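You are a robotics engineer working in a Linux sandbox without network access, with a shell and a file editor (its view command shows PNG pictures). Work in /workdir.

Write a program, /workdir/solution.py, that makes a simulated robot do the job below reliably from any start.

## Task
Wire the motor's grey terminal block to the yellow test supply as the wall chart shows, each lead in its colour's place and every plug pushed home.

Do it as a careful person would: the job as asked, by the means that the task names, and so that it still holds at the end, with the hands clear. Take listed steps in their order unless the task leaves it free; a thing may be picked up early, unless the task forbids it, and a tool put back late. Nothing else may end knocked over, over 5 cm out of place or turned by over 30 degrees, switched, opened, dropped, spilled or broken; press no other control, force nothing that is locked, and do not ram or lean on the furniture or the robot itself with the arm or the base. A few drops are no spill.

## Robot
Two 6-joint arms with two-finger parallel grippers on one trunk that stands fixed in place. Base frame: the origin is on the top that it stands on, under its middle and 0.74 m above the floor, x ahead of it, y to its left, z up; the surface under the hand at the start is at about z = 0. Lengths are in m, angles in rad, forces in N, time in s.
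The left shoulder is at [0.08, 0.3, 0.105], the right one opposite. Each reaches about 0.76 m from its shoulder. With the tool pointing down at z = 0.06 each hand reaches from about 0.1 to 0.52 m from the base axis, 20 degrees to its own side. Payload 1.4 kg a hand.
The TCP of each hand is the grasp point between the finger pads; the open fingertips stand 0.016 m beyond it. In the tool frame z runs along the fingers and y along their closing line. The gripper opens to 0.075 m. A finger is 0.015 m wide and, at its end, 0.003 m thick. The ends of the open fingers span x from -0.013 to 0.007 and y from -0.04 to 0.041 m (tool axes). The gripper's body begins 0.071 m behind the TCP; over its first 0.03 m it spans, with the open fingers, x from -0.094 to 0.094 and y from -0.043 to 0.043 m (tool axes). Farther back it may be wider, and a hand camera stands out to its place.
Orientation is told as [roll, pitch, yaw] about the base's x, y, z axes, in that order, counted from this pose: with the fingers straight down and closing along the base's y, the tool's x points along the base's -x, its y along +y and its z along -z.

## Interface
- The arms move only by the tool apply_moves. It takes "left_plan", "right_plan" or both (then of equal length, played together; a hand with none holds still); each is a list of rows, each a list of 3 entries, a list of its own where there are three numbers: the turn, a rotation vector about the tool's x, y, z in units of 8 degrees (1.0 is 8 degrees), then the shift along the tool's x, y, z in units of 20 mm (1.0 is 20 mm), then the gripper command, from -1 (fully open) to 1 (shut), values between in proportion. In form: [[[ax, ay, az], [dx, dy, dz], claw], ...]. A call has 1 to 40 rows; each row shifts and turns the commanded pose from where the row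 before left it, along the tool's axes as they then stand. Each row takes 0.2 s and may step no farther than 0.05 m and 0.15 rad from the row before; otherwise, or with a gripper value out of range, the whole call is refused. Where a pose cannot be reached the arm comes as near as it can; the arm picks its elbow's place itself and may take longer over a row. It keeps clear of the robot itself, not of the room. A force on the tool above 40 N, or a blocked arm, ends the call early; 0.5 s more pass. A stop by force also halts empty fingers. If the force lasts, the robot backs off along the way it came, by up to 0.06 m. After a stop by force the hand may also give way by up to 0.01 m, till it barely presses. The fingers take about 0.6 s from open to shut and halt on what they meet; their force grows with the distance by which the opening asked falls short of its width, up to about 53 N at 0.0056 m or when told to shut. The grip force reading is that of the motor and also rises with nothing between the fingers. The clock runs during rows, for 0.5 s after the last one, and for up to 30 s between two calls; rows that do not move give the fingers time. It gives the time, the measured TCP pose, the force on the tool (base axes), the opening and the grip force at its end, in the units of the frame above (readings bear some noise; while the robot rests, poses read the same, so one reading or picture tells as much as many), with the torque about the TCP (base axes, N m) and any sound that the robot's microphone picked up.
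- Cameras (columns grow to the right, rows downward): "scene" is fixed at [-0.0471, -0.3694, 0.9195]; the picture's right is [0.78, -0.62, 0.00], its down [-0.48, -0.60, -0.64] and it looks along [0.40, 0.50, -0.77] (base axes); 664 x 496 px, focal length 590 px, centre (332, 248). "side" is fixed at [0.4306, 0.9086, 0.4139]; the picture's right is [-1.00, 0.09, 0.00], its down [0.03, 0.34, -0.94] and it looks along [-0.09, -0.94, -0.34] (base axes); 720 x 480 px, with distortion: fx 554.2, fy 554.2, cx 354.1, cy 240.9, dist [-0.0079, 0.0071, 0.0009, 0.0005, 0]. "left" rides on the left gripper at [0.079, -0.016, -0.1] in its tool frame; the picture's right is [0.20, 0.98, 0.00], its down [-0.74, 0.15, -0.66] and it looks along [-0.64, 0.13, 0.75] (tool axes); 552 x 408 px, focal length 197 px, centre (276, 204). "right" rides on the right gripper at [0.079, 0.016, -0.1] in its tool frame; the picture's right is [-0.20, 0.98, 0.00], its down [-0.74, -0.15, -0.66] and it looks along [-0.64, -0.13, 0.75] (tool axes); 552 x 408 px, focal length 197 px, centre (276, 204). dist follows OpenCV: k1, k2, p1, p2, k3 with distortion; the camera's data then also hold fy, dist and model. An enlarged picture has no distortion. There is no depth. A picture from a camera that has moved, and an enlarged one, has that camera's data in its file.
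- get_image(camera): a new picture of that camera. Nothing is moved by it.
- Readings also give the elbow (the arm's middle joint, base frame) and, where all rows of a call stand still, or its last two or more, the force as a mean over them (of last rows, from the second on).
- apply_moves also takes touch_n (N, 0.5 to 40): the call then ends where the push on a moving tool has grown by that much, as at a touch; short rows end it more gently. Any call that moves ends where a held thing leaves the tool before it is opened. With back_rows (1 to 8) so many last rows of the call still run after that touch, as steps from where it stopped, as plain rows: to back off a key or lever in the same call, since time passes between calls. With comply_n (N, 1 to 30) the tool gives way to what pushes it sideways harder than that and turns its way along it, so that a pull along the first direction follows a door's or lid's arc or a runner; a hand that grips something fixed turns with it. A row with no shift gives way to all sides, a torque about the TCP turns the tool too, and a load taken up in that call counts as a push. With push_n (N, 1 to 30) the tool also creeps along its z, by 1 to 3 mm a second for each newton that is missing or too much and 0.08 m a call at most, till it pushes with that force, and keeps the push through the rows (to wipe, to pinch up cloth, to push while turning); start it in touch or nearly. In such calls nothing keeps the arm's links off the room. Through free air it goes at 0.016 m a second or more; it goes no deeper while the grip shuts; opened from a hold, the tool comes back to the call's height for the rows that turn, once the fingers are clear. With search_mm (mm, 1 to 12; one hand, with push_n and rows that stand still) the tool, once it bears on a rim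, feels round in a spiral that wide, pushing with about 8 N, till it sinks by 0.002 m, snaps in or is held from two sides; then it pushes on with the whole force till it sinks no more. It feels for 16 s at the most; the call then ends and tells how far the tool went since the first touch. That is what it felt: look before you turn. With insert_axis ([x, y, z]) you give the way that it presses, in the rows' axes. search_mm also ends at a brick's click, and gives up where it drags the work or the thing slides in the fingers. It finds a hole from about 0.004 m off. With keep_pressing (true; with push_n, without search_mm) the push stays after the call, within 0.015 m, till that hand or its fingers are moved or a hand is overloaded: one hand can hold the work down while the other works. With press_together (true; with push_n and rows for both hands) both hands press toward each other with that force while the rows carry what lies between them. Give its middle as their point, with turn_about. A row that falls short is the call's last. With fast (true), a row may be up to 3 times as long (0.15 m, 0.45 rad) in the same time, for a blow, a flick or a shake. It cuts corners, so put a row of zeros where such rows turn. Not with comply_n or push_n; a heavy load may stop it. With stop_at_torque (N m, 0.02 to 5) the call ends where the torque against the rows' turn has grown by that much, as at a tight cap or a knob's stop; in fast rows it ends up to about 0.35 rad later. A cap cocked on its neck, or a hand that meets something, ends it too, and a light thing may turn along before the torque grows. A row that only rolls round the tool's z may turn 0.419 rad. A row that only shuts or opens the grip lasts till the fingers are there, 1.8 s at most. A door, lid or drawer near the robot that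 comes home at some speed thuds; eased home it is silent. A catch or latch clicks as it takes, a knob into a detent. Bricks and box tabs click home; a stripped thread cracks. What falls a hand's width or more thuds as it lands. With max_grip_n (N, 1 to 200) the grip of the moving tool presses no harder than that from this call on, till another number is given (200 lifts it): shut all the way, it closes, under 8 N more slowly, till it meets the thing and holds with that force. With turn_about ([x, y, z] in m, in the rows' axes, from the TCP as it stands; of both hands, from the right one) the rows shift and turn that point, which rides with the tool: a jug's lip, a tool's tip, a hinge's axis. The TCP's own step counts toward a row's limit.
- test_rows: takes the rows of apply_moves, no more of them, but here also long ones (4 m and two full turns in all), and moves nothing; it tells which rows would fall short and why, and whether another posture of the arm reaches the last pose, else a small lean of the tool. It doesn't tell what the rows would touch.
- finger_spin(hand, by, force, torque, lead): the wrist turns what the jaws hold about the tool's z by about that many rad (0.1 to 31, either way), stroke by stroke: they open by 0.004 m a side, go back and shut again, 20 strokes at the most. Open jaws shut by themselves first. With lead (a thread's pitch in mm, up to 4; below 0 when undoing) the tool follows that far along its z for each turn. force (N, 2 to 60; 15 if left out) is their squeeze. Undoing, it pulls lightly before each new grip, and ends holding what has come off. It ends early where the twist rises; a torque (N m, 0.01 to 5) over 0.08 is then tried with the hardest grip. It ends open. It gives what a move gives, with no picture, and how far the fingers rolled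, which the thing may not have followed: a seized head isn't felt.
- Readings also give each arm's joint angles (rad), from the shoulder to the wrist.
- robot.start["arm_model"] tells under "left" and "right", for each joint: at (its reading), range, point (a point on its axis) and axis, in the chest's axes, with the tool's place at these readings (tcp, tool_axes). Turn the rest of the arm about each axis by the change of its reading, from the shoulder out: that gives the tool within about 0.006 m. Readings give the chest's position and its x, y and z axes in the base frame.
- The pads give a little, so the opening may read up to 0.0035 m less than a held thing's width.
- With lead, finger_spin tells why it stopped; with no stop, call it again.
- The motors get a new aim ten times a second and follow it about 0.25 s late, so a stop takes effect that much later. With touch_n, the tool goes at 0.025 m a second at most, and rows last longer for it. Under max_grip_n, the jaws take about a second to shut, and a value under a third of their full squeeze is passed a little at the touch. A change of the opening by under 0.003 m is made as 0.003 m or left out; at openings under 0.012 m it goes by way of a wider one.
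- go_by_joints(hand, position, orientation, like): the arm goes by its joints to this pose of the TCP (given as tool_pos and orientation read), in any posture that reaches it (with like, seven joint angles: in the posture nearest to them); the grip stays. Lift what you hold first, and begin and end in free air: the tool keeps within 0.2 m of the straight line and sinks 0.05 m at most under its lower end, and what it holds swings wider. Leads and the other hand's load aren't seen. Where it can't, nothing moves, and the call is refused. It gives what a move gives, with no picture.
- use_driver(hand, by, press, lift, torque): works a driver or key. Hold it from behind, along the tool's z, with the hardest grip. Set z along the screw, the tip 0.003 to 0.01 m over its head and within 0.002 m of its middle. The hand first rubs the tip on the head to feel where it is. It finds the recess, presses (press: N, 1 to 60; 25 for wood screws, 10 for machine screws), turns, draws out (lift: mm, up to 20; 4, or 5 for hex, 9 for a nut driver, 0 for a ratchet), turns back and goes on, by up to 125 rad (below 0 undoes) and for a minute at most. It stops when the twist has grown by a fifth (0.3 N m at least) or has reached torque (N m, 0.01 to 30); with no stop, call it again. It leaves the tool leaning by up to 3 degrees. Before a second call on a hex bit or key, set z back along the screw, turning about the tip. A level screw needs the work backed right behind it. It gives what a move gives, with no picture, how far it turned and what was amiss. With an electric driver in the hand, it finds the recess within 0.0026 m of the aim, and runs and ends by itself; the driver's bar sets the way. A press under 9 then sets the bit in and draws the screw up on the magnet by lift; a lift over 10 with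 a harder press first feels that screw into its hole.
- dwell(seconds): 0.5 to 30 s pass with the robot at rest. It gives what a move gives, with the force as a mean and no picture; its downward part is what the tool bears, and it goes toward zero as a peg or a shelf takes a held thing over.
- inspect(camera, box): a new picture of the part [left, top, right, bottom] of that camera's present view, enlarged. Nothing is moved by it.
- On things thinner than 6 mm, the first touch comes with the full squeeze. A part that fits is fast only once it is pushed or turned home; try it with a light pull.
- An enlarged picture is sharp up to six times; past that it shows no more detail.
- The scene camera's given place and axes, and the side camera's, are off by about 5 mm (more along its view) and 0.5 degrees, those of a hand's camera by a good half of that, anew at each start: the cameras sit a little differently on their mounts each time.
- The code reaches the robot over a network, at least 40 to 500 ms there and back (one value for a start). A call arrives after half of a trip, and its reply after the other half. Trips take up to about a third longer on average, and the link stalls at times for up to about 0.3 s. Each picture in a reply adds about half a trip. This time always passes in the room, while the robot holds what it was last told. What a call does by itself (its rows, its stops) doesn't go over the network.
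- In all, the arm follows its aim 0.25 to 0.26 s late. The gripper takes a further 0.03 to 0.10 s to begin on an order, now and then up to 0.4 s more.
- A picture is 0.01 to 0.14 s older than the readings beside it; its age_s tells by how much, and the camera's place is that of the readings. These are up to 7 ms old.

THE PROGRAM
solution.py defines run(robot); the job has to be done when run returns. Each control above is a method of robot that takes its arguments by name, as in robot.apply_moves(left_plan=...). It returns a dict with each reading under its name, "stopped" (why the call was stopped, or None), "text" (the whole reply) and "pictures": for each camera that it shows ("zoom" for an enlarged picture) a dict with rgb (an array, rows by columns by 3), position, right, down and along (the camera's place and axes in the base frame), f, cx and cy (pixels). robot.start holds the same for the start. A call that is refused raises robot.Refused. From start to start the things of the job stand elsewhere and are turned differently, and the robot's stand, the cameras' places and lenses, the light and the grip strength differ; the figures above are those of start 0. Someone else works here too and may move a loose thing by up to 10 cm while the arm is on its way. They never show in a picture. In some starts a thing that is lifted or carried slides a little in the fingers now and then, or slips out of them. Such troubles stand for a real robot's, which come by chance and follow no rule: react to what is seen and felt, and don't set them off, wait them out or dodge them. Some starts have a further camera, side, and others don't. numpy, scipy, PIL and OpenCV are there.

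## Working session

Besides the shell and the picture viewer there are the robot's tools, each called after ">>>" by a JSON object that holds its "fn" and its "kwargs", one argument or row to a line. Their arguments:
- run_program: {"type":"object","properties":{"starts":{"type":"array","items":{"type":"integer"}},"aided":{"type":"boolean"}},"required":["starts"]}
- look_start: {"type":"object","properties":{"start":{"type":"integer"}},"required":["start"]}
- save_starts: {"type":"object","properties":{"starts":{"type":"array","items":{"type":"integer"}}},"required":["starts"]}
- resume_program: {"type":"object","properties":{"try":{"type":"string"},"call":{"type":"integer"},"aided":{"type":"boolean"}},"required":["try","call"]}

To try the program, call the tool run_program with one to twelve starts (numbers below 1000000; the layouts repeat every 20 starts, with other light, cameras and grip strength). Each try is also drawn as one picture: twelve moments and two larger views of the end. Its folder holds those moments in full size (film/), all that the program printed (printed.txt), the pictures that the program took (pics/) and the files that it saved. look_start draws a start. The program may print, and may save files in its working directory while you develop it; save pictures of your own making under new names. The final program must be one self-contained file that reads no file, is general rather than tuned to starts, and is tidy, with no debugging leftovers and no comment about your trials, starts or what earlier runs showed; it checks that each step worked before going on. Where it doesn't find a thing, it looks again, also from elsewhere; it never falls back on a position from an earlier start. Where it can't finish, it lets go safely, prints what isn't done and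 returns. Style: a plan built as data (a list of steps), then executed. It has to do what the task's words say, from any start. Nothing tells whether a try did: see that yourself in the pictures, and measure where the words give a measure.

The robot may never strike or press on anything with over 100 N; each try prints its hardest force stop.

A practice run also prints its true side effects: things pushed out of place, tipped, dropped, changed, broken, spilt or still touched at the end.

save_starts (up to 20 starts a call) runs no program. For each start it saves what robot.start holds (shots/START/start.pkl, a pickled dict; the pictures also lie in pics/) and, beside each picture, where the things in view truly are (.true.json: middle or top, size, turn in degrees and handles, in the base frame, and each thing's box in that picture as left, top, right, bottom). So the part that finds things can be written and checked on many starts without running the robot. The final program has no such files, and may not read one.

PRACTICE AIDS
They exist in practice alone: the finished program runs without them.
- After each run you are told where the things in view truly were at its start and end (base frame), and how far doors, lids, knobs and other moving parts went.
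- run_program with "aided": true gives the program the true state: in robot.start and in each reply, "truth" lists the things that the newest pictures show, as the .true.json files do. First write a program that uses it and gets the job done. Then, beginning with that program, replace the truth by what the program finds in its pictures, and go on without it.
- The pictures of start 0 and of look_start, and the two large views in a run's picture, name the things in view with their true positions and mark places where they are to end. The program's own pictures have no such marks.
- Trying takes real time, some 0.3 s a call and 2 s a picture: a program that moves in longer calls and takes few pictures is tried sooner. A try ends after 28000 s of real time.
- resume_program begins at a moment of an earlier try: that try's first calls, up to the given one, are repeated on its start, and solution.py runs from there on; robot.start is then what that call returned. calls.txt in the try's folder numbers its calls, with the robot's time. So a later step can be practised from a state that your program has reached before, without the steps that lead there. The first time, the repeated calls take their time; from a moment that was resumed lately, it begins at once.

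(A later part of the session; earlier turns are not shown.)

```bash
cd /workdir; cat src/g_wirer.py src/z_dev.py harness.py; cat mk.sh rp.py calls.py ed.py
```

```text
# ---------------------------------------------------------------------------- handling the leads

Grasp = namedtuple('Grasp', 'cost joints opening tilt')
Find = namedtuple('Find', 'plug grasp clutter')
LEVER = BODY_LENGTH + PIN_LENGTH - HOLD
PIVOT_HEIGHT = 0.012


def upright_axes(axis, roll):
    """The tool's axes with which an axis in the tool points straight down, for each roll."""
    hung = HANG @ axis
    return turn(2, roll) @ from_vector(unit(np.cross(hung, -UP) + 1e-12) * np.arccos(-hung[2])) @ HANG


def tilt_of(held):
    return np.arctan2(held.axis[0], held.axis[2])


class Wirer(Worker):
    """Picks plugs up, turns them upright and plugs them in."""

    def __init__(self, robot, hand):
        super().__init__(robot, hand)
        self.colour = self.held = self.cord_side = None
        self.held_views = []

    def anchor(self, colour):
        """Where the lead is plugged in, or None."""
        names = [name for name, plugged in self.bench.plugged.items() if plugged == colour]
        return self.bench.socket(names[0]) + 0.011 * UP if names else None

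    def tension(self, colour, points):
        """How far the points lie beyond what the lead easily spans."""
        anchor = self.anchor(colour)
        if anchor is None:
            return np.zeros(points.shape[:-1])
        return np.maximum(np.linalg.norm(points - anchor, axis=-1) - 0.8 * CORD_LENGTH, 0)

    def crowding(self, points, colours=COLOURS, reach=0.03):
        """How near leads lie to each of the points, from 0 to 1."""
        leads = np.vstack([self.leads[colour] for colour in colours] + [[9, 9, 9]])
        return np.maximum(1 - cKDTree(leads[:, :2]).query(points[..., :2])[0] / reach, 0)

    # picking up

    def clutter(self, views, middle, reach):
        """The views' masks, and for each colour the points that its lead takes up."""
        paints = [paint(view, self.white, view.scale(middle)) for view in views]
        points = {colour: hull(views, [masks[colour] for masks in paints], middle, reach) for colour in COLOURS}
        return paints, {colour: some[self.bench.clearance(some[:, None]) > 0.003] for colour, some in points.items()}

    def examine(self, colour, guess):
        """The plug near the guess with its best grasp, or None if there is no plug."""
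        for count in (3, 4):
            views = self.look_around(guess, 0.055, count)
            if len(views) < 2:
                continue
            paints, clutter = self.clutter(views, guess, 0.05)
            plug, quality, sure = fit_plug(views, [masks[colour] for masks in paints], guess)
            if quality < 0.5:
                return None
            if quality > 0.66 and sure > 0.7:
                for own in {colour, 'black'}:
                    clutter[own] = clutter[own][~np.any([plug.covers(view, clutter[own]) for view in views], 0)]
                if abs(plug.axis[2]) < 0.15 and plug.middle[2] < BODY_RADIUS + 0.006:
                    plug = Plug(np.r_[plug.middle[:2], BODY_RADIUS], unit(plug.axis * [1, 1, 0]), plug.boss)
                return Find(plug, self.plan_grasp(plug, np.vstack(list(clutter.values()))), clutter)
            guess = plug.middle
        return None

    def best_grasp(self, points, axes, cost, clutter, openings):
        """Of the tool's axes with the pads at the points, the cheapest with room for the fingers."""
        arm = self.arm
        places = points - apply(axes, PAD)
        ends = stack(*grid(FINGER[0, 1:3], (-0.01, 0.01), FINGER[0, 0]))
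        sunk = np.maximum(-(places[:, None] + ends @ np.swapaxes(axes, 1, 2))[..., 2].min(1), 0)
        places = places + sunk[:, None] * UP
        q = arm.inverse(places, axes)
        cost = cost + 150 * sunk + 5 * np.maximum(0.12 - arm.margin(q), 0)
        best = None
        usable = np.flatnonzero((arm.margin(q) > 0.04) & (sunk < 0.0035))
        for k, (worse, opening) in product(usable[np.argsort(cost[usable])][:150], enumerate(openings)):
            outline = arm.outline(q[k], opening)
            room = min(self.bench.clearance(outline), outline[-len(PALM):, 2].min() - 0.012)
            caught = fingers_meet((clutter - places[k]) @ axes[k], opening, 0.0015).sum()
            total = cost[k] + 0.4 * worse + caught / 8 + 300 * max(0.005 - room, 0)
            if room > 0.0015 and caught < 16 and (best is None or total < best[0]):
                best = total, k, q[k], opening
        return best

    def plan_grasp(self, plug, clutter):
        """How to take the plug by its rear end, or None."""
        first = unit(np.cross(UP, plug.axis) + 1e-3 * plug.boss)
        swing, tilt = grid(np.radians(np.arange(0, 360, 10)), np.radians(np.arange(-120, 121, 7.5)))
        y = np.outer(np.cos(swing), first) + np.outer(np.sin(swing), np.cross(plug.axis, first))
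        across = np.cross(y, plug.axis)
        axes = stack(np.outer(np.sin(tilt), plug.axis) + np.cos(tilt)[:, None] * across, y,
                     np.outer(np.cos(tilt), plug.axis) - np.sin(tilt)[:, None] * across)
        boss = plug.outlet() - np.outer((0, 0.004, 0.008), plug.boss) - 0.8 * BOSS_RADIUS * plug.axis
        free = ~fingers_meet((boss - plug.along(HOLD)) @ axes + PAD, 0.02, 0).any(1)
        usable = (axes[:, 2, 2] < -0.7) & free
        axes, tilt = axes[usable], tilt[usable]
        cost = (2 * (1 + axes[:, 2, 2]) + 2 * np.abs(axes[:, 2, 1]) + 0.25 * np.abs(tilt - 0.26)
                + 0.8 * (1 - np.abs(axes[:, :, 1] @ plug.boss)))
        best = self.best_grasp(plug.along(HOLD), axes, cost, clutter, (0.026, 0.021))
        return best and Grasp(best[0], best[2], best[3], tilt[best[1]])

    def way_up(self, q):
        """The steepest way up that keeps in the plane of the fingers."""
        closing = self.arm.forward(q)[1][:, 1]
        return unit(UP - closing[2] * closing)

    def close_on(self, q, force):
        """From just above, bring the open fingers down to q and shut them; returns the width."""
        arm, up = self.arm, self.way_up(q)
        place, axes = arm.forward(q)
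        goal = place + axes @ PAD
        arm.settle(arm.shifted(q, 0.026 * up))
        arm.trim(PAD, goal, up, within=0.001)
        arm.glide(arm.line(arm.aim, up * (goal - arm.place_of(PAD))[2] / up[2] + 0.006 * up, step=0.008))
        arm.trim(PAD, goal, up, within=0.0006)
        deeper = 0.005 if goal[2] < 0.011 else 0
        arm.glide(arm.line(arm.aim, up * (goal - arm.place_of(PAD))[2] / up[2] - deeper * up, step=0.005))
        return arm.grip(0, force)

    def rise(self, height, aside=0 * UP):
        """Lift the fingers' ends straight to this height."""
        q = self.arm.joints()
        lift = max(height - self.arm.place_of(PAD)[2], 0.005)
        self.arm.play(self.arm.line(q, lift * self.way_up(q) + aside))

    def pick(self, colour, find):
        """Take the plug by its rear end and lift it."""
        arm, (plug, grasp, _) = self.arm, find
        arm.grip(grasp.opening)
        self.approach(grasp.joints, 0.07 * self.way_up(grasp.joints), stop=0.03)
        view = self.camera.zoom(plug.middle, 0.035)
        seen, quality = refit_plug(view, paint(view, self.white, view.scale(plug.middle))[colour], plug)
        if quality < 0.45:
            raise Trouble('the plug has moved')
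        place, axes = arm.forward(grasp.joints)
        spin = turn(2, (heading(seen.axis) - heading(plug.axis) + np.pi) % (2 * np.pi) - np.pi)
        q = arm.inverse(seen.along(HOLD) + spin @ (place - plug.along(HOLD)), spin @ axes)
        if arm.margin(q) < 0.01:
            raise Trouble('the plug is out of reach')
        self.colour = colour
        self.close_on(q, 20)
        self.check_grip()
        self.take_hold(held_plug(np.array([grasp.tilt, 0, 0, HOLD, 0])))
        self.cord_side = np.sign(plug.boss @ axes[:, 1])
        self.rise(0.09)
        self.check_grip()

    def take_hold(self, held):
        self.held = held
        self.load = np.array([held.tip(), held.along(BODY_LENGTH)])

    def check_grip(self):
        if not 0.0095 < self.arm.reading('grip_width') < 0.0142:
            raise Trouble('the plug is not between the fingers')

    # turning upright

    def see_held(self, fresh=False):
        """Measure how the plug sits in the fingers, from this view and the earlier ones."""
        self.check_grip()
        view = self.camera.take(HELD_BOX).moved(*self.camera.mount())
        self.held_views = ([] if fresh else self.held_views[-2:]) + [view]
        masks = [paint(view, self.white, 2.5 * view.scale(PAD))[self.colour] for view in self.held_views]
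        held, quality = fit_held(self.held_views, masks)
        if quality > 0.4:
            self.take_hold(held)
        return quality > 0.4

    def pivot_path(self, face, inward, side, leans, slants):
        """The joints that bring the pin to the rack's face and sweep it from one slant to the next."""
        share = np.array([0, 0, 0.25, 0.5, 0.7, 0.85, 1])
        lean, slant = (np.interp(share, (0, 1), ends)[:, None] for ends in (leans, slants))
        x, z = side * (np.cos(lean) * inward - np.sin(lean) * UP), -np.cos(lean) * UP - np.sin(lean) * inward
        axes = stack(x, np.cross(z, x), z)
        lever = np.linalg.norm(self.held.tip() - PAD)
        pads = face + PIVOT_HEIGHT * UP - PIN_RADIUS * inward - lever * (np.sin(slant) * inward - np.cos(slant) * UP)
        pads[0] -= 0.01 * inward
        return self.arm.inverse(pads - apply(axes, PAD), axes)

    def plan_pivot(self, target):
        """The best path on any rack that turns the plug in the fingers to the target tilt."""
        arm, tilt, best = self.arm, tilt_of(self.held), None
        side = 1 if tilt > target else -1
        others = [colour for colour in COLOURS if colour != self.colour]
        first_slants = [slant for slant in np.radians([45, 55, 35, 25]) if abs(side * tilt - slant) < 0.9]
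        for rack, facing, along, first, last in product(
                self.bench.racks, (-1, 1), np.arange(-0.06, 0.061, 0.01), first_slants[:2], np.radians([8, 20])):
            inward = facing * level(rack.pose[3] + np.pi / 2)
            face = rack.pose[:3] * [1, 1, 0] + along * level(rack.pose[3]) - RACK_WIDTH / 2 * inward
            path = self.pivot_path(face, inward, side, (side * tilt - first, side * target - last), (first, last))
            margin = arm.margin(path).min()
            if margin < 0.06:
                continue
            outline = arm.outline(path, 0.013)
            room = min(self.bench.clearance(outline).min(), outline[..., 2].min() - 0.008)
            ground = face - np.outer(np.arange(-0.01, 0.05, 0.01), inward)
            cost = (10 * max(0.2 - margin, 0) + 100 * max(0.02 - room, 0) + 50 * self.tension(self.colour, face)
                    + 2 * self.crowding(ground, others).max() + 2 * np.linalg.norm(face - arm.place_of(PAD)))
            if room > 0.004 and (best is None or cost < best[0]):
                best = cost, path, inward
        if best is None:
            raise Trouble('no rack can be reached to turn the plug on')
        return best[1:]

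    def pivot(self, target):
        """Lean the pin on a rack with a light grip, so that the plug turns in the fingers."""
        arm = self.arm
        path, inward = self.plan_pivot(target)
        self.approach(path[0], 0.06 * UP)
        arm.grip(0, 6)
        lead = np.zeros(6)
        for q in (*path, path[-1], path[-1]):
            arm.play(arm.through(q + lead, step=0.006) + [q + lead])
            lead = np.clip(lead + 0.8 * (q - arm.joints()), -0.08, 0.08)
        arm.relax()
        arm.grip(0)
        self.take_hold(held_plug(np.array([target, 0, 0, HOLD, 0])))
        arm.play(arm.line(arm.joints(), 0.005 * UP - 0.015 * inward))
        self.rise(0.1)

    def plan_insertion(self, held, socket):
        """The cost and the tool's axes for putting the plug, held like this, into the socket."""
        arm = self.arm
        axes = upright_axes(held.axis, np.radians(np.arange(0, 360, 5)))
        hover, touch, home = (arm.inverse(socket + height * UP - apply(axes, held.tip()), axes)
                              for height in (0.02, 0, -PIN_LENGTH))
        margin = np.min([arm.margin(q) for q in (hover, touch, home)], 0)
        room = self.bench.clearance(arm.outline(np.nan_to_num(home), 0.026))
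        cord = self.cord_side * axes[:, :, 1] @ level(self.bench.block.pose[3] - np.pi / 2)
        cost = 1 - cord + 15 * np.maximum(0.15 - margin, 0) + 100 * np.maximum(0.01 - room, 0)
        cost[(margin < 0.04) | (room < 0.003)] = np.inf
        return cost.min(), axes[np.argmin(cost)]

    def turn_upright(self, name):
        """Turn the plug in the fingers until the socket can be reached with it upright."""
        socket = self.bench.socket(name)
        targets = np.radians([16, 20, 24, 28, 32])
        costs = [max(self.plan_insertion(held_plug(np.array([target + off, 0, 0, HOLD, 0])), socket)[0]
                     for off in (-0.06, 0.06)) + 3 * target for target in targets]
        for tries_left in (3, 2, 1, 0):
            if 0.1 < tilt_of(self.held) < 0.65 and self.plan_insertion(self.held, socket)[0] < np.inf:
                return
            if tries_left:
                self.pivot(targets[np.argmin(costs)])
                if not self.see_held(fresh=True):
                    break
        raise Trouble('the plug does not turn upright')

    # plugging in

    def see_socket(self, socket):
        """Where the socket shows from here, or None if it is hidden."""
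        seen, quality = fit_socket(self.camera.zoom(socket, 0.02), socket, 0.008)
        return seen if quality > 0.3 else None

    def hover(self, socket):
        """Settle with the pin above the socket; returns the tool's axes for plugging in."""
        arm = self.arm
        cost, axes = self.plan_insertion(self.held, socket)
        if cost == np.inf:
            raise Trouble('the socket is out of reach')
        q = arm.inverse(socket - axes @ self.held.tip(), axes)
        q[1] += 0.02 / arm.jacobian(q, self.held.tip())[2, 1]
        if np.abs(q - arm.aim).max() > 0.15:
            self.approach(q, 0.015 * UP + 0.07 * level(self.bench.block.pose[3] - np.pi / 2))
        arm.settle(q)
        return axes

    def push(self, socket, axes, forces):
        """Push down along the pin with each force in turn; tells whether the plug snapped home."""
        arm, tip = self.arm, self.held.tip()
        for force in forces:
            q = arm.inverse(np.r_[socket[:2], arm.place_of(tip)[2]] - axes @ tip, axes)
            if arm.margin(q) < -0.2:
                raise Trouble('the socket is out of reach')
            goal = q - force * arm.jacobian(q, tip)[2] / STIFFNESS
            if 'snap' in arm.play(arm.through(goal, step=0.008) + [goal]):
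                return True
        return False

    def guide_in(self, socket):
        """Set the pin into the socket's mouth, correcting by eye; returns the place and the axes."""
        arm = self.arm
        for fresh in (True, False):
            self.hover(socket)
            if not self.see_held(fresh):
                raise Trouble('the plug is not seen in the fingers')
            socket = self.see_socket(socket)
            if socket is None:
                raise Trouble('the socket is hidden')
        arm.trim(self.held.tip(), socket)
        arm.nod(self.held.tip(), socket[2] + 0.007)
        self.see_held()
        bias = np.zeros(3)
        for guess in (0, 0, 0.002, -0.002, 0.004, -0.004):
            tip = self.held.tip()
            for _ in range(4):
                seen = self.see_socket(socket)
                socket = socket if seen is None else seen
                goal = socket + bias + guess * level(heading(socket - self.camera.whole.place))
                if not arm.trim(tip, goal):
                    break
            arm.nod(tip, socket[2] - 0.005)
            place, axes = arm.pose()
            view, landed = self.camera.zoom(socket, 0.02), place + axes @ tip
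            self.push(landed, axes, (8, 13, 16, 16))
            if arm.place_of(tip)[2] < socket[2] - 0.009:
                return goal, axes
            seen, quality = fit_socket(view, socket, 0.005)
            truly = view.at_height(view.project(landed), socket[2] + RING_HEIGHT)
            bias = (landed - truly + (seen - socket) * (quality > 0.3)) * [1, 1, 0]
            self.push(landed, axes, (5, 0))
            arm.relax()
            arm.nod(tip, landed[2] + 0.007)
            self.check_grip()
        raise Trouble('the pin does not find the socket')

    def insert(self, name):
        """Put the upright plug into the socket, push it home and let go."""
        place, axes = self.guide_in(self.bench.socket(name))
        home = self.push(place, axes, (20, 24, 27, 30, 32, 34))
        self.push(place, axes, (15, 6, 0, -3, 0))
        if not home:
            raise Trouble('the plug does not snap home')
        self.bench.plugged[name] = self.colour
        self.let_go()

    def let_go(self):
        self.arm.relax()
        self.arm.grip(0.026)
        self.held, self.colour, self.load = None, None, np.zeros((0, 3))
        self.rise(max(0.09, self.arm.place_of(PAD)[2] + 0.04))


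import sys; sys.path.insert(0,'/workdir')
import harness
def run(robot):
    robot=harness.Logged(robot); harness.trace(globals(),robot)
    try: dev(robot)
    except Exception:
        import traceback; robot.say(traceback.format_exc())
def dev(robot):
    say=robot.say
    g=locate_supply(robot)
    park(Arm(robot,'right'))
    w=Wirer(robot,'left'); b=w.bench
    w.find_row(b.supply,g)
    w.find_row(b.block,[b.supply.pose[:3]+0.245*level(b.supply.pose[3])])
    w.calibrate()
    w.find_racks(*w.survey()); say([r.pose for r in b.racks],len(w.sightings),w.arm.errors,w.camera.errors)
    for colour,name in (('brown','L'),('brown','F1'),('blue','N'),('blue','B2'),('black','F2'),('black','B1'),('green','E'),('green','FR')):
        try:
            finds=[f for f in (w.examine(colour,g) for g in w.guesses[colour][:2]) if f and f.grasp]
            if not finds: say('NO GRASP',colour); continue
            w.pick(colour,min(finds,key=lambda f:f.grasp.cost))
            w.turn_upright(name); w.insert(name); say('DONE',name)
        except Trouble as e:
            say('TROUBLE',e); w.let_go()
        w.survey()
"""dev only: log every call, replay logs"""
import pickle, time, glob, json, os, sys, traceback
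import numpy as np
np.set_printoptions(precision=4,suppress=True,linewidth=170)
class Logged:
    def __init__(s,robot):
        s._r=robot; s.start=robot.start; s.Refused=robot.Refused; s._f=open('calls.pkl','wb'); s.n=0; s.t=robot.start['t']; s.truth={}
        s.txt=open('dev.txt','w'); pickle.dump(('start',{},robot.start),s._f); s.pics=0; s.last=robot.start
    def say(s,*a): print('[%d t%.0f p%d]'%(s.n,s.t,s.pics),*a,file=s.txt,flush=True)
    def __getattr__(s,name):
        def call(**kw):
            s.n+=1
            try: r=getattr(s._r,name)(**kw)
            except s.Refused as e:
                s.say('REFUSED',name,e); raise
            s.t=r.get('t',s.t); slim=dict(r); s.last=r
            if r.get('pictures'):
                slim['pictures']={k:{a:b for a,b in v.items() if a!='rgb'} for k,v in r['pictures'].items()}; s.pics+=1
            pickle.dump((name,kw,slim),s._f); s._f.flush()
            extra=[l for l in r.get('text','').split('\n') if l and not l.startswith(('t:','left_','right_','chest','left joints','right joints'))]
            if extra and name!='inspect': s.say('  !',name,extra)
            return r
        return call
def load(run):
    out=[]
    with open(run+'/calls.pkl','rb') as f:
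        while True:
            try: out.append(pickle.load(f))
            except EOFError: return out
def pic_files(run,calls):
    fs=sorted(glob.glob(run+'/pics/*_zoom.png'),key=lambda p:int(os.path.basename(p).split('_')[0]))
    n=sum(c[0]=='inspect' for c in calls)
    return fs[len(fs)-n:]
class Replay:
    class Refused(Exception): pass
    def __init__(s,run):
        s.calls=load(run); s.start=s.calls[0][2]; s.n=0; s.files=pic_files(run,s.calls); s.pics=0; s.t=0
    def say(s,*a): print('[%d t%.0f p%d]'%(s.n,s.t,s.pics),*a)
    def __getattr__(s,name):
        def call(**kw):
            import cv2
            s.n+=1; nm,k,r=s.calls[s.n]; assert nm==name,(s.n,nm,name)
            if name=='inspect':
                r=dict(r); r['pictures']={'zoom':dict(r['pictures']['zoom'],rgb=cv2.imread(s.files[s.pics])[...,::-1].copy())}; s.pics+=1
            s.t=r.get('t',s.t); s.last=r
            return r
        return call
def brief(v):
    n=type(v).__name__
    if n=='Plug':
        if v.boss is None: return 'Held(a%.1f rear%s tip%s)'%(np.degrees(np.arctan2(v.axis[0],v.axis[2])),(v.along(0)*1e3).round(1),(v.tip()*1e3).round(1))
        return 'Plug(%s ax%s boss%s)'%((v.middle*1e3).round(0),v.axis.round(2),v.boss.round(1))
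    if n=='Grasp': return 'Grasp(c%.2f o%.3f t%.0f)'%(v.cost,v.opening,np.degrees(v.tilt))
    if n=='Find': return 'Find(%s %s)'%(brief(v.plug),brief(v.grasp))
    if n=='View': return 'V%s'%getattr(v,'no','')
    if isinstance(v,(tuple,list)): return '('+' '.join(brief(x) for x in v[:5])+')'
    if isinstance(v,np.ndarray): return str(v.round(4)) if v.size<=6 else '.'
    if isinstance(v,float): return '%.4g'%v
    if isinstance(v,dict): return '.'
    return str(v)
def trace(G,robot):
    """log calls of the program's main functions; keep what the fits saw in fits.pkl"""
    depth=[0]; fits=open('fits.pkl','wb') if isinstance(robot,Logged) else None
    def wrap(owner,name,method,enter=False):
        get=owner.get if isinstance(owner,dict) else lambda n:getattr(owner,n,None)
        f=get(name)
        if f is None: return
        def g(*a,**k):
            b=a[1:] if method else a
            quiet=name=='fit_plug' and len(a[0])<2
            if enter: robot.say(' '*depth[0]+'>',name,brief(b))
            depth[0]+=1
            try: r=f(*a,**k)
            except G['Trouble'] as e:
                if not getattr(e,'told',0): robot.say(' '*depth[0]+'TROUBLE in',name,e); e.told=1
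                raise
            finally: depth[0]-=1
            if quiet: return r
            extra=''
            if name in('trim','nod'): extra='at %s'%((a[0].place_of(a[1])-(a[2] if name=='trim' else [0,0,a[2]]))*1e3).round(1); b=()
            if name=='push': extra='tip %s F %s'%(((a[0].arm.place_of(a[0].held.tip())-a[1])*1e3).round(1),a[0].arm.reading('ft_force')); b=a[3:]
            if not enter or r is not None and name!='survey': robot.say(' '*depth[0]+name,'' if enter else brief(b),'->',brief(r),extra)
            if name=='survey': robot.say({c:(np.array(v)[:4,:2]*1e3).round().astype(int).tolist() if v else [] for c,v in a[0].guesses.items()})
            if fits and name in('fit_plug','refit_plug','fit_held','fit_socket'):
                vs=a[0] if isinstance(a[0],list) else [a[0]]
                r0=r[0] if name=='fit_socket' else (r[0].middle,r[0].axis,r[0].boss)
                pickle.dump((name,[(v.no,v.place,v.axes) for v in vs],r0,r[1]),fits); fits.flush()
            return r
        if isinstance(owner,dict): owner[name]=g
        else: setattr(owner,name,g)
    take=G['Camera'].take
    def take2(s,box):
        v=take(s,box); v.no=robot.pics-1; return v
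    G['Camera'].take=take2
    for n in('fit_plug','refit_plug','fit_held','fit_socket'): wrap(G,n,False)
    for n in('trim','nod'): wrap(G['Arm'],n,True)
    for n in('push','close_on','plan_grasp'): wrap(G['Wirer'],n,True)
    for n in('find_row','calibrate','find_racks','survey','examine','pick','pivot','turn_upright','insert','let_go','relocate','put_down','check','sweep','press_home','recover'): wrap(G['Wirer'],n,True,True)
cd /workdir; cat src/[a-y]_*.py > prog.py; cat prog.py src/${1:-z_dev}.py > solution.py
"""replay a run offline with the current code until the calls diverge"""
import sys, harness, solution as S, traceback
r=harness.Replay(sys.argv[1]); first=int(sys.argv[2]) if len(sys.argv)>2 else 0
say=r.say; r.say=lambda *a: say(*a) if r.n>=first else None
harness.trace(vars(S),r)
try: S.dev(r)
except Exception: print(traceback.format_exc()[-600:])
import sys,harness,numpy as np
c=harness.load(sys.argv[1])
for k in range(int(sys.argv[2]),int(sys.argv[3])+1):
    n,kw,r=c[k]
    if 'left_tool_pos' in r: print(k,n[:5],len(kw.get('left_plan',[])),kw.get('max_grip_n',''),(np.array(r['left_tool_pos'])*1e3).round(1),np.degrees(r['left_orientation']).round(1),'F',np.array(r['left_ft_force']),'w%.4f g%.1f'%(r['left_grip_width'],r['left_gripper_force']))
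def sub(f,a,b):
    f='/workdir/src/'+f; s=open(f).read(); assert s.count(a)==1,(f,a,s.count(a)); open(f,'w').write(s.replace(a,b))
def between(f,a,b,new):
    f='/workdir/src/'+f; s=open(f).read(); i=s.index(a); j=s.index(b,i) if b else len(s); open(f,'w').write(s[:i]+new+s[j:])
```

```bash
cd /workdir; cat runs/018_start21/dev.txt | cut -c1-220
```

```text
[2 t2 p0] > find_row (<<run_path>.Row object at 0x7efc46f697f0> ([0.4222 0.293  0.0385]))
[4 t4 p1] > find_row (<<run_path>.Row object at 0x7efc46a26210> ([0.408  0.0342 0.055 ]))
[6 t7 p2] > calibrate ()
[30 t47 p14] > survey ()
[55 t85 p30] {'brown': [[50, 167], [188, -184]], 'blue': [[164, -28], [408, -184]], 'black': [[168, 215], [166, 314], [42, 344]], 'green': [[226, 380], [231, -18]]}
[55 t85 p30] > find_racks ((V14 V15 V16 V17 V18) (. . . . .))
[73 t126 p38] [array([0.2701, 0.3376, 0.0245, 3.138 ]), array([ 0.2708, -0.0879,  0.0248,  3.146 ])] 76 [ 0.      0.0018 -0.0035 -0.0111  0.0003  0.0033  0.0248  0.0005  0.0721  0.005 ] [-0.0028 -0.0017  0.0068 -0.0132 -
[73 t126 p38] > examine (brown [0.0501 0.1672 0.007 ])
[80 t140 p41]  fit_plug ((V38 V39 V40) (. . .) [0.0501 0.1672 0.007 ]) -> (Plug([ 49. 167.  11.] ax[ 1.    0.04 -0.03] boss[ 0.  -1.  -0.2]) 0.9243 3.1803813) 
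[80 t140 p41]  plan_grasp (Plug([ 49. 167.   6.] ax[ 1.    0.04 -0.  ] boss[ 0.  -1.  -0.2]) .) -> Grasp(c0.35 o0.026 t90) 
[80 t140 p41] examine  -> Find(Plug([ 49. 167.   6.] ax[ 1.    0.04 -0.  ] boss[ 0.  -1.  -0.2]) Grasp(c0.35 o0.026 t90)) 
[80 t140 p41] > examine (brown [ 0.1877 -0.1845  0.0046])
[82 t144 p41] > pick (brown Find(Plug([ 49. 167.   6.] ax[ 1.    0.04 -0.  ] boss[ 0.  -1.  -0.2]) Grasp(c0.35 o0.026 t90)))
[85 t149 p41]   ! apply_moves ["left hand out of reach, approached as far as the arm can: row 3 (row 3: the arm would meet the robot's body; short by 0.01 m and 0.0 rad)"]
[86 t150 p41]  TROUBLE in pick the arm stopped: out of reach
[86 t150 p41] TROUBLE the arm stopped: out of reach
[86 t150 p41] > let_go ()
[89 t154 p41] > survey ()
[114 t188 p57] {'brown': [[50, 167], [188, -185]], 'blue': [[163, -30], [411, -186]], 'black': [[167, 213], [165, 316], [43, 345], [38, 206]], 'green': [[226, 379], [231, -18]]}
[114 t188 p57] > examine (brown [0.0504 0.1666 0.008 ])
[121 t200 p60]  fit_plug ((V57 V58 V59) (. . .) [0.0504 0.1666 0.008 ]) -> (Plug([ 49. 167.  11.] ax[ 1.    0.04 -0.02] boss[ 0.  -1.  -0.2]) 0.9239 3.1320877) 
[121 t200 p60]  plan_grasp (Plug([ 49. 167.   6.] ax[ 1.    0.04 -0.  ] boss[ 0.  -1.  -0.2]) .) -> Grasp(c0.35 o0.026 t90) 
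[121 t200 p60] examine  -> Find(Plug([ 49. 167.   6.] ax[ 1.    0.04 -0.  ] boss[ 0.  -1.  -0.2]) Grasp(c0.35 o0.026 t90)) 
[121 t200 p60] > examine (brown [ 0.188  -0.1849  0.0051])
[128 t210 p63]  fit_plug ((V60 V61 V62) (. . .) [ 0.188  -0.1849  0.0051]) -> (Plug([ 187. -177.    9.] ax[0.98 0.19 0.08] boss[ 0.2 -1.   0.2]) 0.8371 1.8096337) 
[128 t210 p63]  plan_grasp (Plug([ 187. -177.    6.] ax[0.98 0.19 0.  ] boss[ 0.2 -1.   0.2]) .) -> Grasp(c2.49 o0.026 t-90) 
[128 t210 p63] examine  -> Find(Plug([ 187. -177.    6.] ax[0.98 0.19 0.  ] boss[ 0.2 -1.   0.2]) Grasp(c2.49 o0.026 t-90)) 
[128 t210 p63] > pick (brown Find(Plug([ 49. 167.   6.] ax[ 1.    0.04 -0.  ] boss[ 0.  -1.  -0.2]) Grasp(c0.35 o0.026 t90)))
[129 t212 p63]  TROUBLE in pick there is no free way
[129 t212 p63] TROUBLE there is no free way
[129 t212 p63] > let_go ()
[132 t216 p63] > survey ()
[160 t257 p81] {'brown': [[51, 167]], 'blue': [[165, -27], [409, -186]], 'black': [[168, 214], [165, 316], [43, 343]], 'green': [[227, 380], [235, -17]]}
[160 t257 p81] > examine (blue [ 0.1654 -0.0273  0.0082])
[167 t273 p84]  fit_plug ((V81 V82 V83) (. . .) [ 0.1654 -0.0273  0.0082]) -> (Plug([163. -29.   9.] ax[-0.71 -0.7  -0.  ] boss[-0.7  0.7 -0.2]) 0.9127 2.1543608) 
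[167 t273 p84]  plan_grasp (Plug([163. -29.   6.] ax[-0.71 -0.7  -0.  ] boss[-0.7  0.7 -0.2]) .) -> Grasp(c0.48 o0.026 t-90) 
[167 t273 p84] examine  -> Find(Plug([163. -29.   6.] ax[-0.71 -0.7  -0.  ] boss[-0.7  0.7 -0.2]) Grasp(c0.48 o0.026 t-90)) 
[167 t273 p84] > examine (blue [ 0.4092 -0.1857  0.0081])
[174 t288 p87]  fit_plug ((V84 V85 V86) (. . .) [ 0.4092 -0.1857  0.0081]) -> (Plug([ 411. -186.    5.] ax[-0.02 -1.    0.02] boss[-1.   0.   0.2]) 0.9014 1.9210125) 
[174 t288 p87]  plan_grasp (Plug([ 411. -186.    6.] ax[-0.02 -1.    0.  ] boss[-1.   0.   0.2]) .) -> None 
[174 t288 p87] examine  -> Find(Plug([ 411. -186.    6.] ax[-0.02 -1.    0.  ] boss[-1.   0.   0.2]) None) 
[174 t288 p87] > pick (blue Find(Plug([163. -29.   6.] ax[-0.71 -0.7  -0.  ] boss[-0.7  0.7 -0.2]) Grasp(c0.48 o0.026 t-90)))
[178 t296 p88]  refit_plug (V87 . Plug([163. -29.   6.] ax[-0.71 -0.7  -0.  ] boss[-0.7  0.7 -0.2])) -> (Plug([164. -30.   6.] ax[-0.71 -0.71  0.  ] boss[-0.7  0.7 -0.2]) 1.0434963) 
[182 t301 p88]   trim () -> True at [-0.4  0.7 28.9]
[194 t314 p88]   trim () -> True at [-0.1  1.4  9.1]
[196 t318 p88]  close_on ([-1.3462  0.4139  1.7636  0.9642 -0.0001 -1.0106] 20) -> 0.012 
[197 t319 p88] > turn_upright (N)
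[197 t319 p88]  > pivot (0.2793)
[214 t345 p89]  fit_held ((V88) (.)) -> (Held(a-32.6 rear[ 6.2 -0.2  4.1] tip[-20.    5.   45.2]) 0.4573) 
[214 t345 p89]  > pivot (0.2793)
[231 t366 p90]  fit_held ((V89) (.)) -> (Held(a-23.2 rear[0.6 0.7 3.1] tip[-18.6   6.4  47.9]) 0.4714) 
[231 t366 p90]  > pivot (0.2793)
[248 t387 p91]  fit_held ((V90) (.)) -> (Held(a-32.4 rear[ 6.4 -0.2  3.8] tip[-19.8   5.1  44.9]) 0.474) 
[248 t387 p91]  TROUBLE in turn_upright the plug does not turn upright
[248 t387 p91] TROUBLE the plug does not turn upright
[248 t387 p91] > let_go ()
[251 t392 p91] > survey ()
[279 t430 p109] {'brown': [[50, 167]], 'blue': [[331, 309], [365, -90]], 'black': [[168, 214], [166, 317], [43, 346]], 'green': [[227, 379], [233, -18]]}
[279 t430 p109] > examine (blue [0.3311 0.3091 0.0095])
[286 t445 p112]  fit_plug ((V109 V110 V111) (. . .) [0.3311 0.3091 0.0095]) -> (Plug([324. 307.  22.] ax[-0.41  0.83  0.37] boss[-0.9 -0.4  0. ]) 0.8287 2.014621) 
[286 t445 p112]  plan_grasp (Plug([324. 307.  22.] ax[-0.41  0.83  0.37] boss[-0.9 -0.4  0. ]) .) -> Grasp(c0.43 o0.026 t112) 
[286 t445 p112] examine  -> Find(Plug([324. 307.  22.] ax[-0.41  0.83  0.37] boss[-0.9 -0.4  0. ]) Grasp(c0.43 o0.026 t112)) 
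[286 t445 p112] > examine (blue [ 0.3655 -0.0902  0.016 ])
[293 t458 p115]  fit_plug ((V112 V113 V114) (. . .) [ 0.3655 -0.0902  0.016 ]) -> (Plug([379. -99.   5.] ax[-0.91 -0.41  0.01] boss[-0.4  0.9  0.2]) 0.6915 1.3227868) 
[293 t458 p115]  plan_grasp (Plug([379. -99.   6.] ax[-0.91 -0.41  0.  ] boss[-0.4  0.9  0.2]) .) -> None 
[293 t458 p115] examine  -> Find(Plug([379. -99.   6.] ax[-0.91 -0.41  0.  ] boss[-0.4  0.9  0.2]) None) 
[293 t458 p115] > pick (blue Find(Plug([324. 307.  22.] ax[-0.41  0.83  0.37] boss[-0.9 -0.4  0. ]) Grasp(c0.43 o0.026 t112)))
[297 t464 p116]  refit_plug (V115 . Plug([324. 307.  22.] ax[-0.41  0.83  0.37] boss[-0.9 -0.4  0. ])) -> (Plug([324. 309.  22.] ax[-0.43  0.82  0.37] boss[-0.9 -0.5  0. ]) 1.068691) 
[299 t468 p116]   trim () -> False at [ 0.5  0.2 26.5]
[301 t471 p116]   trim () -> False at [-0.2 -0.2  5. ]
[303 t474 p116]  close_on ([-0.1216  0.1364  2.0742  0.9207 -0.0149 -0.9675] 20) -> 0.0122 
[304 t476 p116] > turn_upright (B2)
[304 t476 p116]  > pivot (0.3491)
[304 t476 p116]   TROUBLE in pivot no rack can be reached to turn the plug on
[304 t476 p116] TROUBLE no rack can be reached to turn the plug on
[304 t476 p116] > let_go ()
[307 t480 p116] > survey ()
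[335 t517 p134] {'brown': [[50, 167], [185, -181]], 'blue': [[335, 310], [369, -96]], 'black': [[168, 213], [165, 316], [44, 340]], 'green': [[227, 380], [233, -18]]}
[335 t517 p134] > examine (black [0.1676 0.2134 0.006 ])
[342 t534 p137]  fit_plug ((V134 V135 V136) (. . .) [0.1676 0.2134 0.006 ]) -> (Plug([167. 214.   8.] ax[1.   0.07 0.01] boss[ 0.1 -1.   0.2]) 0.8713 2.4986835) 
[342 t534 p137]  plan_grasp (Plug([167. 214.   6.] ax[1.   0.07 0.  ] boss[ 0.1 -1.   0.2]) .) -> Grasp(c0.40 o0.026 t82) 
[342 t534 p137] examine  -> Find(Plug([167. 214.   6.] ax[1.   0.07 0.  ] boss[ 0.1 -1.   0.2]) Grasp(c0.40 o0.026 t82)) 
[342 t534 p137] > examine (black [0.1654 0.3156 0.0092])
[344 t539 p137]   ! apply_moves ["left hand out of reach, approached as far as the arm can: row 12 (row 12: the arm would meet the robot's body; short by 0.004 m and 0.07 rad)"]
[351 t550 p140]  fit_plug ((V137 V138 V139) (. . .) [0.1654 0.3156 0.0092]) -> (Plug([168. 313.   9.] ax[0.67 0.73 0.12] boss[ 0.7 -0.7 -0.2]) 0.8475 1.7893952) 
[351 t550 p140]  plan_grasp (Plug([168. 313.   6.] ax[0.68 0.74 0.  ] boss[ 0.7 -0.7 -0.2]) .) -> Grasp(c0.73 o0.026 t-90) 
[351 t550 p140] examine  -> Find(Plug([168. 313.   6.] ax[0.68 0.74 0.  ] boss[ 0.7 -0.7 -0.2]) Grasp(c0.73 o0.026 t-90)) 
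[351 t550 p140] > pick (black Find(Plug([167. 214.   6.] ax[1.   0.07 0.  ] boss[ 0.1 -1.   0.2]) Grasp(c0.40 o0.026 t82)))
[353 t555 p140]   ! apply_moves ["left hand out of reach, approached as far as the arm can: row 11 (row 11: the arm would meet the robot's body; short by 0.002 m and 0.087 rad)"]
[354 t556 p140]  TROUBLE in pick the arm stopped: out of reach
[354 t556 p140] TROUBLE the arm stopped: out of reach
[354 t556 p140] > let_go ()
[357 t560 p140] > survey ()
[385 t595 p158] {'brown': [[50, 167]], 'blue': [[335, 310], [370, -96]], 'black': [[167, 213], [166, 316], [42, 345]], 'green': [[227, 379], [233, -18]]}
[385 t595 p158] > examine (black [0.1674 0.2134 0.006 ])
[392 t613 p161]  fit_plug ((V158 V159 V160) (. . .) [0.1674 0.2134 0.006 ]) -> (Plug([167. 214.   9.] ax[1.   0.07 0.  ] boss[ 0.1 -1.   0.2]) 0.8761 2.4426987) 
[392 t613 p161]  plan_grasp (Plug([167. 214.   6.] ax[1.   0.07 0.  ] boss[ 0.1 -1.   0.2]) .) -> Grasp(c0.40 o0.026 t82) 
[392 t613 p161] examine  -> Find(Plug([167. 214.   6.] ax[1.   0.07 0.  ] boss[ 0.1 -1.   0.2]) Grasp(c0.40 o0.026 t82)) 
[392 t613 p161] > examine (black [0.1656 0.316  0.0077])
[394 t618 p161]   ! apply_moves ["left hand out of reach, approached as far as the arm can: row 12 (row 12: the arm would meet the robot's body; short by 0.004 m and 0.087 rad)"]
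[401 t628 p164]  fit_plug ((V161 V162 V163) (. . .) [0.1656 0.316  0.0077]) -> (Plug([167. 313.   9.] ax[0.68 0.74 0.03] boss[ 0.7 -0.7  0. ]) 0.826 1.6528518) 
[401 t628 p164]  plan_grasp (Plug([167. 313.   6.] ax[0.68 0.74 0.  ] boss[ 0.7 -0.7  0. ]) .) -> Grasp(c1.64 o0.026 t90) 
[401 t628 p164] examine  -> Find(Plug([167. 313.   6.] ax[0.68 0.74 0.  ] boss[ 0.7 -0.7  0. ]) Grasp(c1.64 o0.026 t90)) 
[401 t628 p164] > pick (black Find(Plug([167. 214.   6.] ax[1.   0.07 0.  ] boss[ 0.1 -1.   0.2]) Grasp(c0.40 o0.026 t82)))
[403 t635 p164]   ! apply_moves ["left hand out of reach, approached as far as the arm can: row 20 (row 20: the arm would meet the robot's body; short by 0.007 m and 0.122 rad)"]
[404 t636 p164]  TROUBLE in pick the arm stopped: out of reach
[404 t636 p164] TROUBLE the arm stopped: out of reach
[404 t636 p164] > let_go ()
[407 t640 p164] > survey ()
[432 t675 p180] {'brown': [[50, 167], [187, -185]], 'blue': [[336, 313], [367, -88]], 'black': [[168, 214], [165, 316], [42, 345], [39, 206]], 'green': [[226, 379], [235, -19]]}
[432 t675 p180] > examine (green [0.2264 0.379  0.0057])
[439 t690 p183]  fit_plug ((V180 V181 V182) (. . .) [0.2264 0.379  0.0057]) -> (Plug([226. 378.   8.] ax[ 0.72  0.7  -0.01] boss[ 0.7 -0.7  0.2]) 0.9137 1.8601995) 
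[439 t690 p183]  plan_grasp (Plug([226. 378.   6.] ax[ 0.72  0.7  -0.  ] boss[ 0.7 -0.7  0.2]) .) -> Grasp(c1.68 o0.021 t-90) 
[439 t690 p183] examine  -> Find(Plug([226. 378.   6.] ax[ 0.72  0.7  -0.  ] boss[ 0.7 -0.7  0.2]) Grasp(c1.68 o0.021 t-90)) 
[439 t690 p183] > examine (green [ 0.2352 -0.019   0.0059])
[446 t706 p186]  fit_plug ((V183 V184 V185) (. . .) [ 0.2352 -0.019   0.0059]) -> (Plug([234. -17.   8.] ax[ 0.23  0.97 -0.01] boss[ 1.  -0.2  0. ]) 0.8714 1.9699545) 
[446 t706 p186]  plan_grasp (Plug([234. -17.   6.] ax[ 0.23  0.97 -0.  ] boss[ 1.  -0.2  0. ]) .) -> Grasp(c0.34 o0.026 t90) 
[446 t706 p186] examine  -> Find(Plug([234. -17.   6.] ax[ 0.23  0.97 -0.  ] boss[ 1.  -0.2  0. ]) Grasp(c0.34 o0.026 t90)) 
[446 t706 p186] > pick (green Find(Plug([234. -17.   6.] ax[ 0.23  0.97 -0.  ] boss[ 1.  -0.2  0. ]) Grasp(c0.34 o0.026 t90)))
[450 t712 p187]  refit_plug (V186 . Plug([234. -17.   6.] ax[ 0.23  0.97 -0.  ] boss[ 1.  -0.2  0. ])) -> (Plug([233. -17.   6.] ax[0.21 0.98 0.  ] boss[ 1.  -0.2  0. ]) 1.0685843) 
[452 t716 p187]   trim () -> False at [ 1.  -0.1 25.4]
[455 t720 p187]   trim () -> True at [0.5 0.6 6.1]
[457 t723 p187]  close_on ([-1.1573  0.5637  1.5361  1.0418  0.     -0.6292] 20) -> 0.012 
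[458 t725 p187] > turn_upright (E)
[458 t725 p187]  > pivot (0.2793)
[475 t747 p188]  fit_held ((V187) (.)) -> (Held(a17.5 rear[-4.1  0.5  6.7] tip[10.6  0.6 53.4]) 0.9571) 
[475 t747 p188] > insert (E)
[479 t757 p189]  fit_held ((V188) (.)) -> (Held(a18.0 rear[-4.2  0.8  6.6] tip[10.9  0.8 53.2]) 0.8492) 
[480 t757 p190]  fit_socket (V189 [0.4187 0.2339 0.0542] 0.008) -> ([0.4188 0.232  0.0542] 1.0) 
[482 t761 p191]  fit_held ((V188 V190) (. .)) -> (Held(a12.1 rear[-1.1  0.4  4.2] tip[ 9.2  0.7 52.1]) 0.8475) 
[483 t761 p192]  fit_socket (V191 [0.4188 0.232  0.0542] 0.008) -> ([0.4188 0.2309 0.0542] 1.0) 
[487 t765 p192]  trim () -> True at [ 1.5 -0.3 20.8]
[488 t767 p192]  nod () -> None at [418.7 231.5   0.9]
[489 t767 p193]  fit_held ((V188 V190 V192) (. . .)) -> (Held(a15.7 rear[-2.4  0.5  4.8] tip[10.8  0.6 52. ]) 0.812) 
[490 t767 p194]  fit_socket (V193 [0.4188 0.2309 0.0542] 0.008) -> ([0.4187 0.2305 0.0542] 0.900698) 
[501 t779 p194]  trim () -> True at [ 0.7 -0.1  7.6]
[502 t779 p195]  fit_socket (V194 [0.4187 0.2305 0.0542] 0.008) -> ([0.4187 0.2321 0.0542] 0.9029885) 
[504 t781 p195]  trim () -> True at [ 1.2 -0.4  7.9]
[505 t781 p196]  fit_socket (V195 [0.4187 0.2321 0.0542] 0.008) -> ([0.4188 0.2321 0.0542] 0.9113638) 
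[506 t783 p196]  trim () -> False at [ 1.  -0.9  7.8]
[507 t784 p196]  nod () -> None at [418.6 230.8   3.9]
[512 t790 p197]  push ((8 13 16 16)) -> False tip [-1.  -0.5 -1. ] F [-0.2, -0.6, 15.5]
[512 t790 p197]  fit_socket (V196 [0.4188 0.2321 0.0542] 0.005) -> ([0.4185 0.2312 0.0542] 0.8799136) 
[514 t793 p197]  push ((5 0)) -> False tip [-0.1  0.3  0.5] F [-0.2, -0.1, -1.1]
[516 t796 p197]  nod () -> None at [419.2 230.8  -1.3]
[517 t796 p198]  fit_socket (V197 [0.4188 0.2321 0.0542] 0.008) -> ([0.4189 0.2322 0.0542] 0.91057634) 
[520 t799 p198]  trim () -> True at [ 1.  -0.6  5.8]
[521 t799 p199]  fit_socket (V198 [0.4189 0.2322 0.0542] 0.008) -> ([0.4189 0.2321 0.0542] 0.91211677) 
[522 t800 p199]  trim () -> False at [ 1.  -0.8  5.8]
[523 t802 p199]  nod () -> None at [418.4 233.1   0.1]
[527 t806 p200]   ! apply_moves ['heard: snap']
[527 t806 p200]  push ((8 13 16 16)) -> True tip [ -1.3  -0.2 -15.2] F [2.0, -0.5, 13.7]
[533 t814 p200]  push ((20 24 27 30 32)) -> False tip [ -5.3  -0.5 -26.8] F [0.6, 2.2, 32.9]
[538 t822 p200]  push ((15 6 0 -3 0)) -> False tip [ -1.    0.2 -18.7] F [-1.9, 0.7, -1.7]
[538 t822 p200]  TROUBLE in insert the plug does not snap home
[538 t822 p200] TROUBLE the plug does not snap home
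[538 t822 p200] > let_go ()
[541 t826 p200] > survey ()
[569 t863 p218] {'brown': [[50, 167], [186, -180]], 'blue': [[336, 310], [370, -96]], 'black': [[167, 213], [166, 315], [45, 339]], 'green': [[289, 258]]}
[569 t863 p218] > examine (green [0.2889 0.2584 0.0056])
[576 t875 p221]  fit_plug ((V218 V219 V220) (. . .) [0.2889 0.2584 0.0056]) -> (Plug([290. 260.   7.] ax[ 0.95 -0.32  0.  ] boss[-0.3 -0.9 -0.2]) 0.9185 2.6861598) 
[576 t875 p221]  plan_grasp (Plug([290. 260.   6.] ax[ 0.95 -0.32  0.  ] boss[-0.3 -0.9 -0.2]) .) -> Grasp(c0.60 o0.026 t-90) 
[576 t875 p221] examine  -> Find(Plug([290. 260.   6.] ax[ 0.95 -0.32  0.  ] boss[-0.3 -0.9 -0.2]) Grasp(c0.60 o0.026 t-90)) 
[576 t875 p221] > pick (green Find(Plug([290. 260.   6.] ax[ 0.95 -0.32  0.  ] boss[-0.3 -0.9 -0.2]) Grasp(c0.60 o0.026 t-90)))
[580 t882 p222]  refit_plug (V221 . Plug([290. 260.   6.] ax[ 0.95 -0.32  0.  ] boss[-0.3 -0.9 -0.2])) -> (Plug([289. 259.   6.] ax[ 0.94 -0.34  0.  ] boss[-0.3 -0.9 -0.2]) 1.0269635) 
[582 t885 p222]   trim () -> False at [ 0.1  0.2 26.8]
[585 t889 p222]   trim () -> True at [-0.2 -0.1  6. ]
[587 t893 p222]  close_on ([-0.198   0.0708  2.2004  0.8704 -0.0002 -0.1459] 20) -> 0.012 
[588 t895 p222] > turn_upright (FR)
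[588 t895 p222]  > pivot (0.4189)
[605 t919 p223]  fit_held ((V222) (.)) -> (Held(a24.0 rear[-4.7  0.1  3.2] tip[15.3  0.5 48. ]) 0.624) 
[605 t919 p223] > insert (FR)
[609 t929 p224]  fit_held ((V223) (.)) -> (Held(a24.7 rear[-5.2  0.6  4. ] tip[15.3  0.4 48.5]) 0.847) 
[610 t929 p225]  fit_socket (V224 [ 0.4184 -0.055   0.0395] 0.008) -> ([ 0.4182 -0.0528  0.0395] 1.0) 
[612 t932 p226]  fit_held ((V223 V225) (. .)) -> (Held(a24.6 rear[-5.2  0.6  4. ] tip[15.2  0.3 48.5]) 0.8469) 
[613 t932 p227]  fit_socket (V226 [ 0.4182 -0.0528  0.0395] 0.008) -> ([ 0.4179 -0.0534  0.0395] 1.0) 
[617 t937 p227]  trim () -> True at [ 1.  -0.2 18.5]
[618 t939 p227]  nod () -> None at [417.7 -53.2  -1.1]
[619 t939 p228]  fit_held ((V223 V225 V227) (. . .)) -> (Held(a24.4 rear[-5.   0.5  3.8] tip[15.2  0.3 48.4]) 0.8463) 
[620 t939 p229]  fit_socket (V228 [ 0.4179 -0.0534  0.0395] 0.008) -> ([ 0.4187 -0.0519  0.0395] 0.91545224) 
[631 t951 p229]  trim () -> True at [ 2.8 -1.6 34.6]
[632 t951 p230]  fit_socket (V229 [ 0.4187 -0.0519  0.0395] 0.008) -> ([ 0.4191 -0.0522  0.0395] 1.0) 
[641 t960 p230]  trim () -> True at [ 0.9 -0.5 59.9]
[642 t960 p231]  fit_socket (V230 [ 0.4191 -0.0522  0.0395] 0.008) -> ([ 0.4183 -0.0526  0.0395] 1.0) 
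[652 t970 p231]  trim () -> True at [ 0.  -0.3 55.6]
[653 t970 p232]  fit_socket (V231 [ 0.4183 -0.0526  0.0395] 0.008) -> ([ 0.4184 -0.0526  0.0395] 1.0) 
[657 t975 p232]  trim () -> True at [ 0.2  0.3 51.2]
[658 t978 p232]  nod () -> None at [414.7 -49.    2.8]
[663 t984 p233]  push ((8 13 16 16)) -> False tip [ 0.2  1.8 -2.8] F [-1.6, -0.1, 14.5]
[663 t984 p233]  fit_socket (V232 [ 0.4184 -0.0526  0.0395] 0.005) -> ([ 0.4183 -0.0512  0.0395] 0.7866724) 
[665 t988 p233]  push ((5 0)) -> False tip [ 0.8 -0.1  0.7] F [2.9, -2.7, 2.2]
[667 t990 p233]  nod () -> None at [416.1 -49.3   0.6]
[668 t990 p234]  fit_socket (V233 [ 0.4184 -0.0526  0.0395] 0.008) -> ([ 0.4184 -0.0516  0.0395] 0.886625) 
[674 t997 p234]  trim () -> True at [ 0.4 -0.1  0.7]
[675 t997 p235]  fit_socket (V234 [ 0.4184 -0.0516  0.0395] 0.008) -> ([ 0.4185 -0.0521  0.0395] 0.8925109) 
[686 t1008 p235]  trim () -> True at [ 1.2 -0.2  7.4]
[687 t1008 p236]  fit_socket (V235 [ 0.4185 -0.0521  0.0395] 0.008) -> ([ 0.4181 -0.0511  0.0395] 0.9729903) 
[698 t1019 p236]  trim () -> True at [-0.5  0.8  1.4]
[699 t1019 p237]  fit_socket (V236 [ 0.4181 -0.0511  0.0395] 0.008) -> ([ 0.4184 -0.0517  0.0395] 0.8859272) 
[706 t1026 p237] Traceback (most recent call last):
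  File "solution.py", line 1446, in run
    try: dev(robot)
         ~~~^^^^^^^
  File "solution.py", line 1463, in dev
    w.turn_upright(name); w.insert(name); say('DONE',name)
                          ~~~~~~~~^^^^^^
  File "/workdir/harness.py", line 73, in g
    try: r=f(*a,**k)
           ~^^^^^^^^
  File "solution.py", line 1427, in insert
    place, axes = self.guide_in(self.bench.socket(name))
                  ~~~~~~~~~~~~~^^^^^^^^^^^^^^^^^^^^^^^^^
  File "solution.py", line 1408, in guide_in
    if not arm.trim(tip, goal):
           ~~~~~~~~^^^^^^^^^^^
  File "/workdir/harness.py", line 73, in g
    try: r=f(*a,**k)
           ~^^^^^^^^
  File "solution.py", line 310, in trim
    self.relax()
    ~~~~~~~~~~^^
  File "solution.py", line 292, in relax
    self.play([self.joints()])
    ~~~~~~~~~^^^^^^^^^^^^^^^^^
  File "solution.py", line 237, in play
    self.reply = self.robot.apply_moves(**{f'{self.hand}_plan': self.rows(part)}, **options)
                                                                ~~~~~~~~~^^^^^^
  File "solution.py", line 227, in rows
    turns = to_vector(back @ axes[1:]) / np.radians(8)
            ~~~~~~~~~^^^^^^^^^^^^^^^^^
  File "solution.py", line 77, in to_vector
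    return Rotation.from_matrix(matrix).as_rotvec()
           ~~~~~~~~~~~~~~~~~~~~^^^^^^^^
  File "scipy/spatial/transform/_rotation.pyx", line 1159, in scipy.spatial.transform._rotation.Rotation.from_matrix
    u, s, vh = gufunc(a, signature=signature)
               ~~~~~~^^^^^^^^^^^^^^^^^^^^^^^^
    raise LinAlgError("SVD did not converge")
numpy.linalg.LinAlgError: SVD did not converge
```

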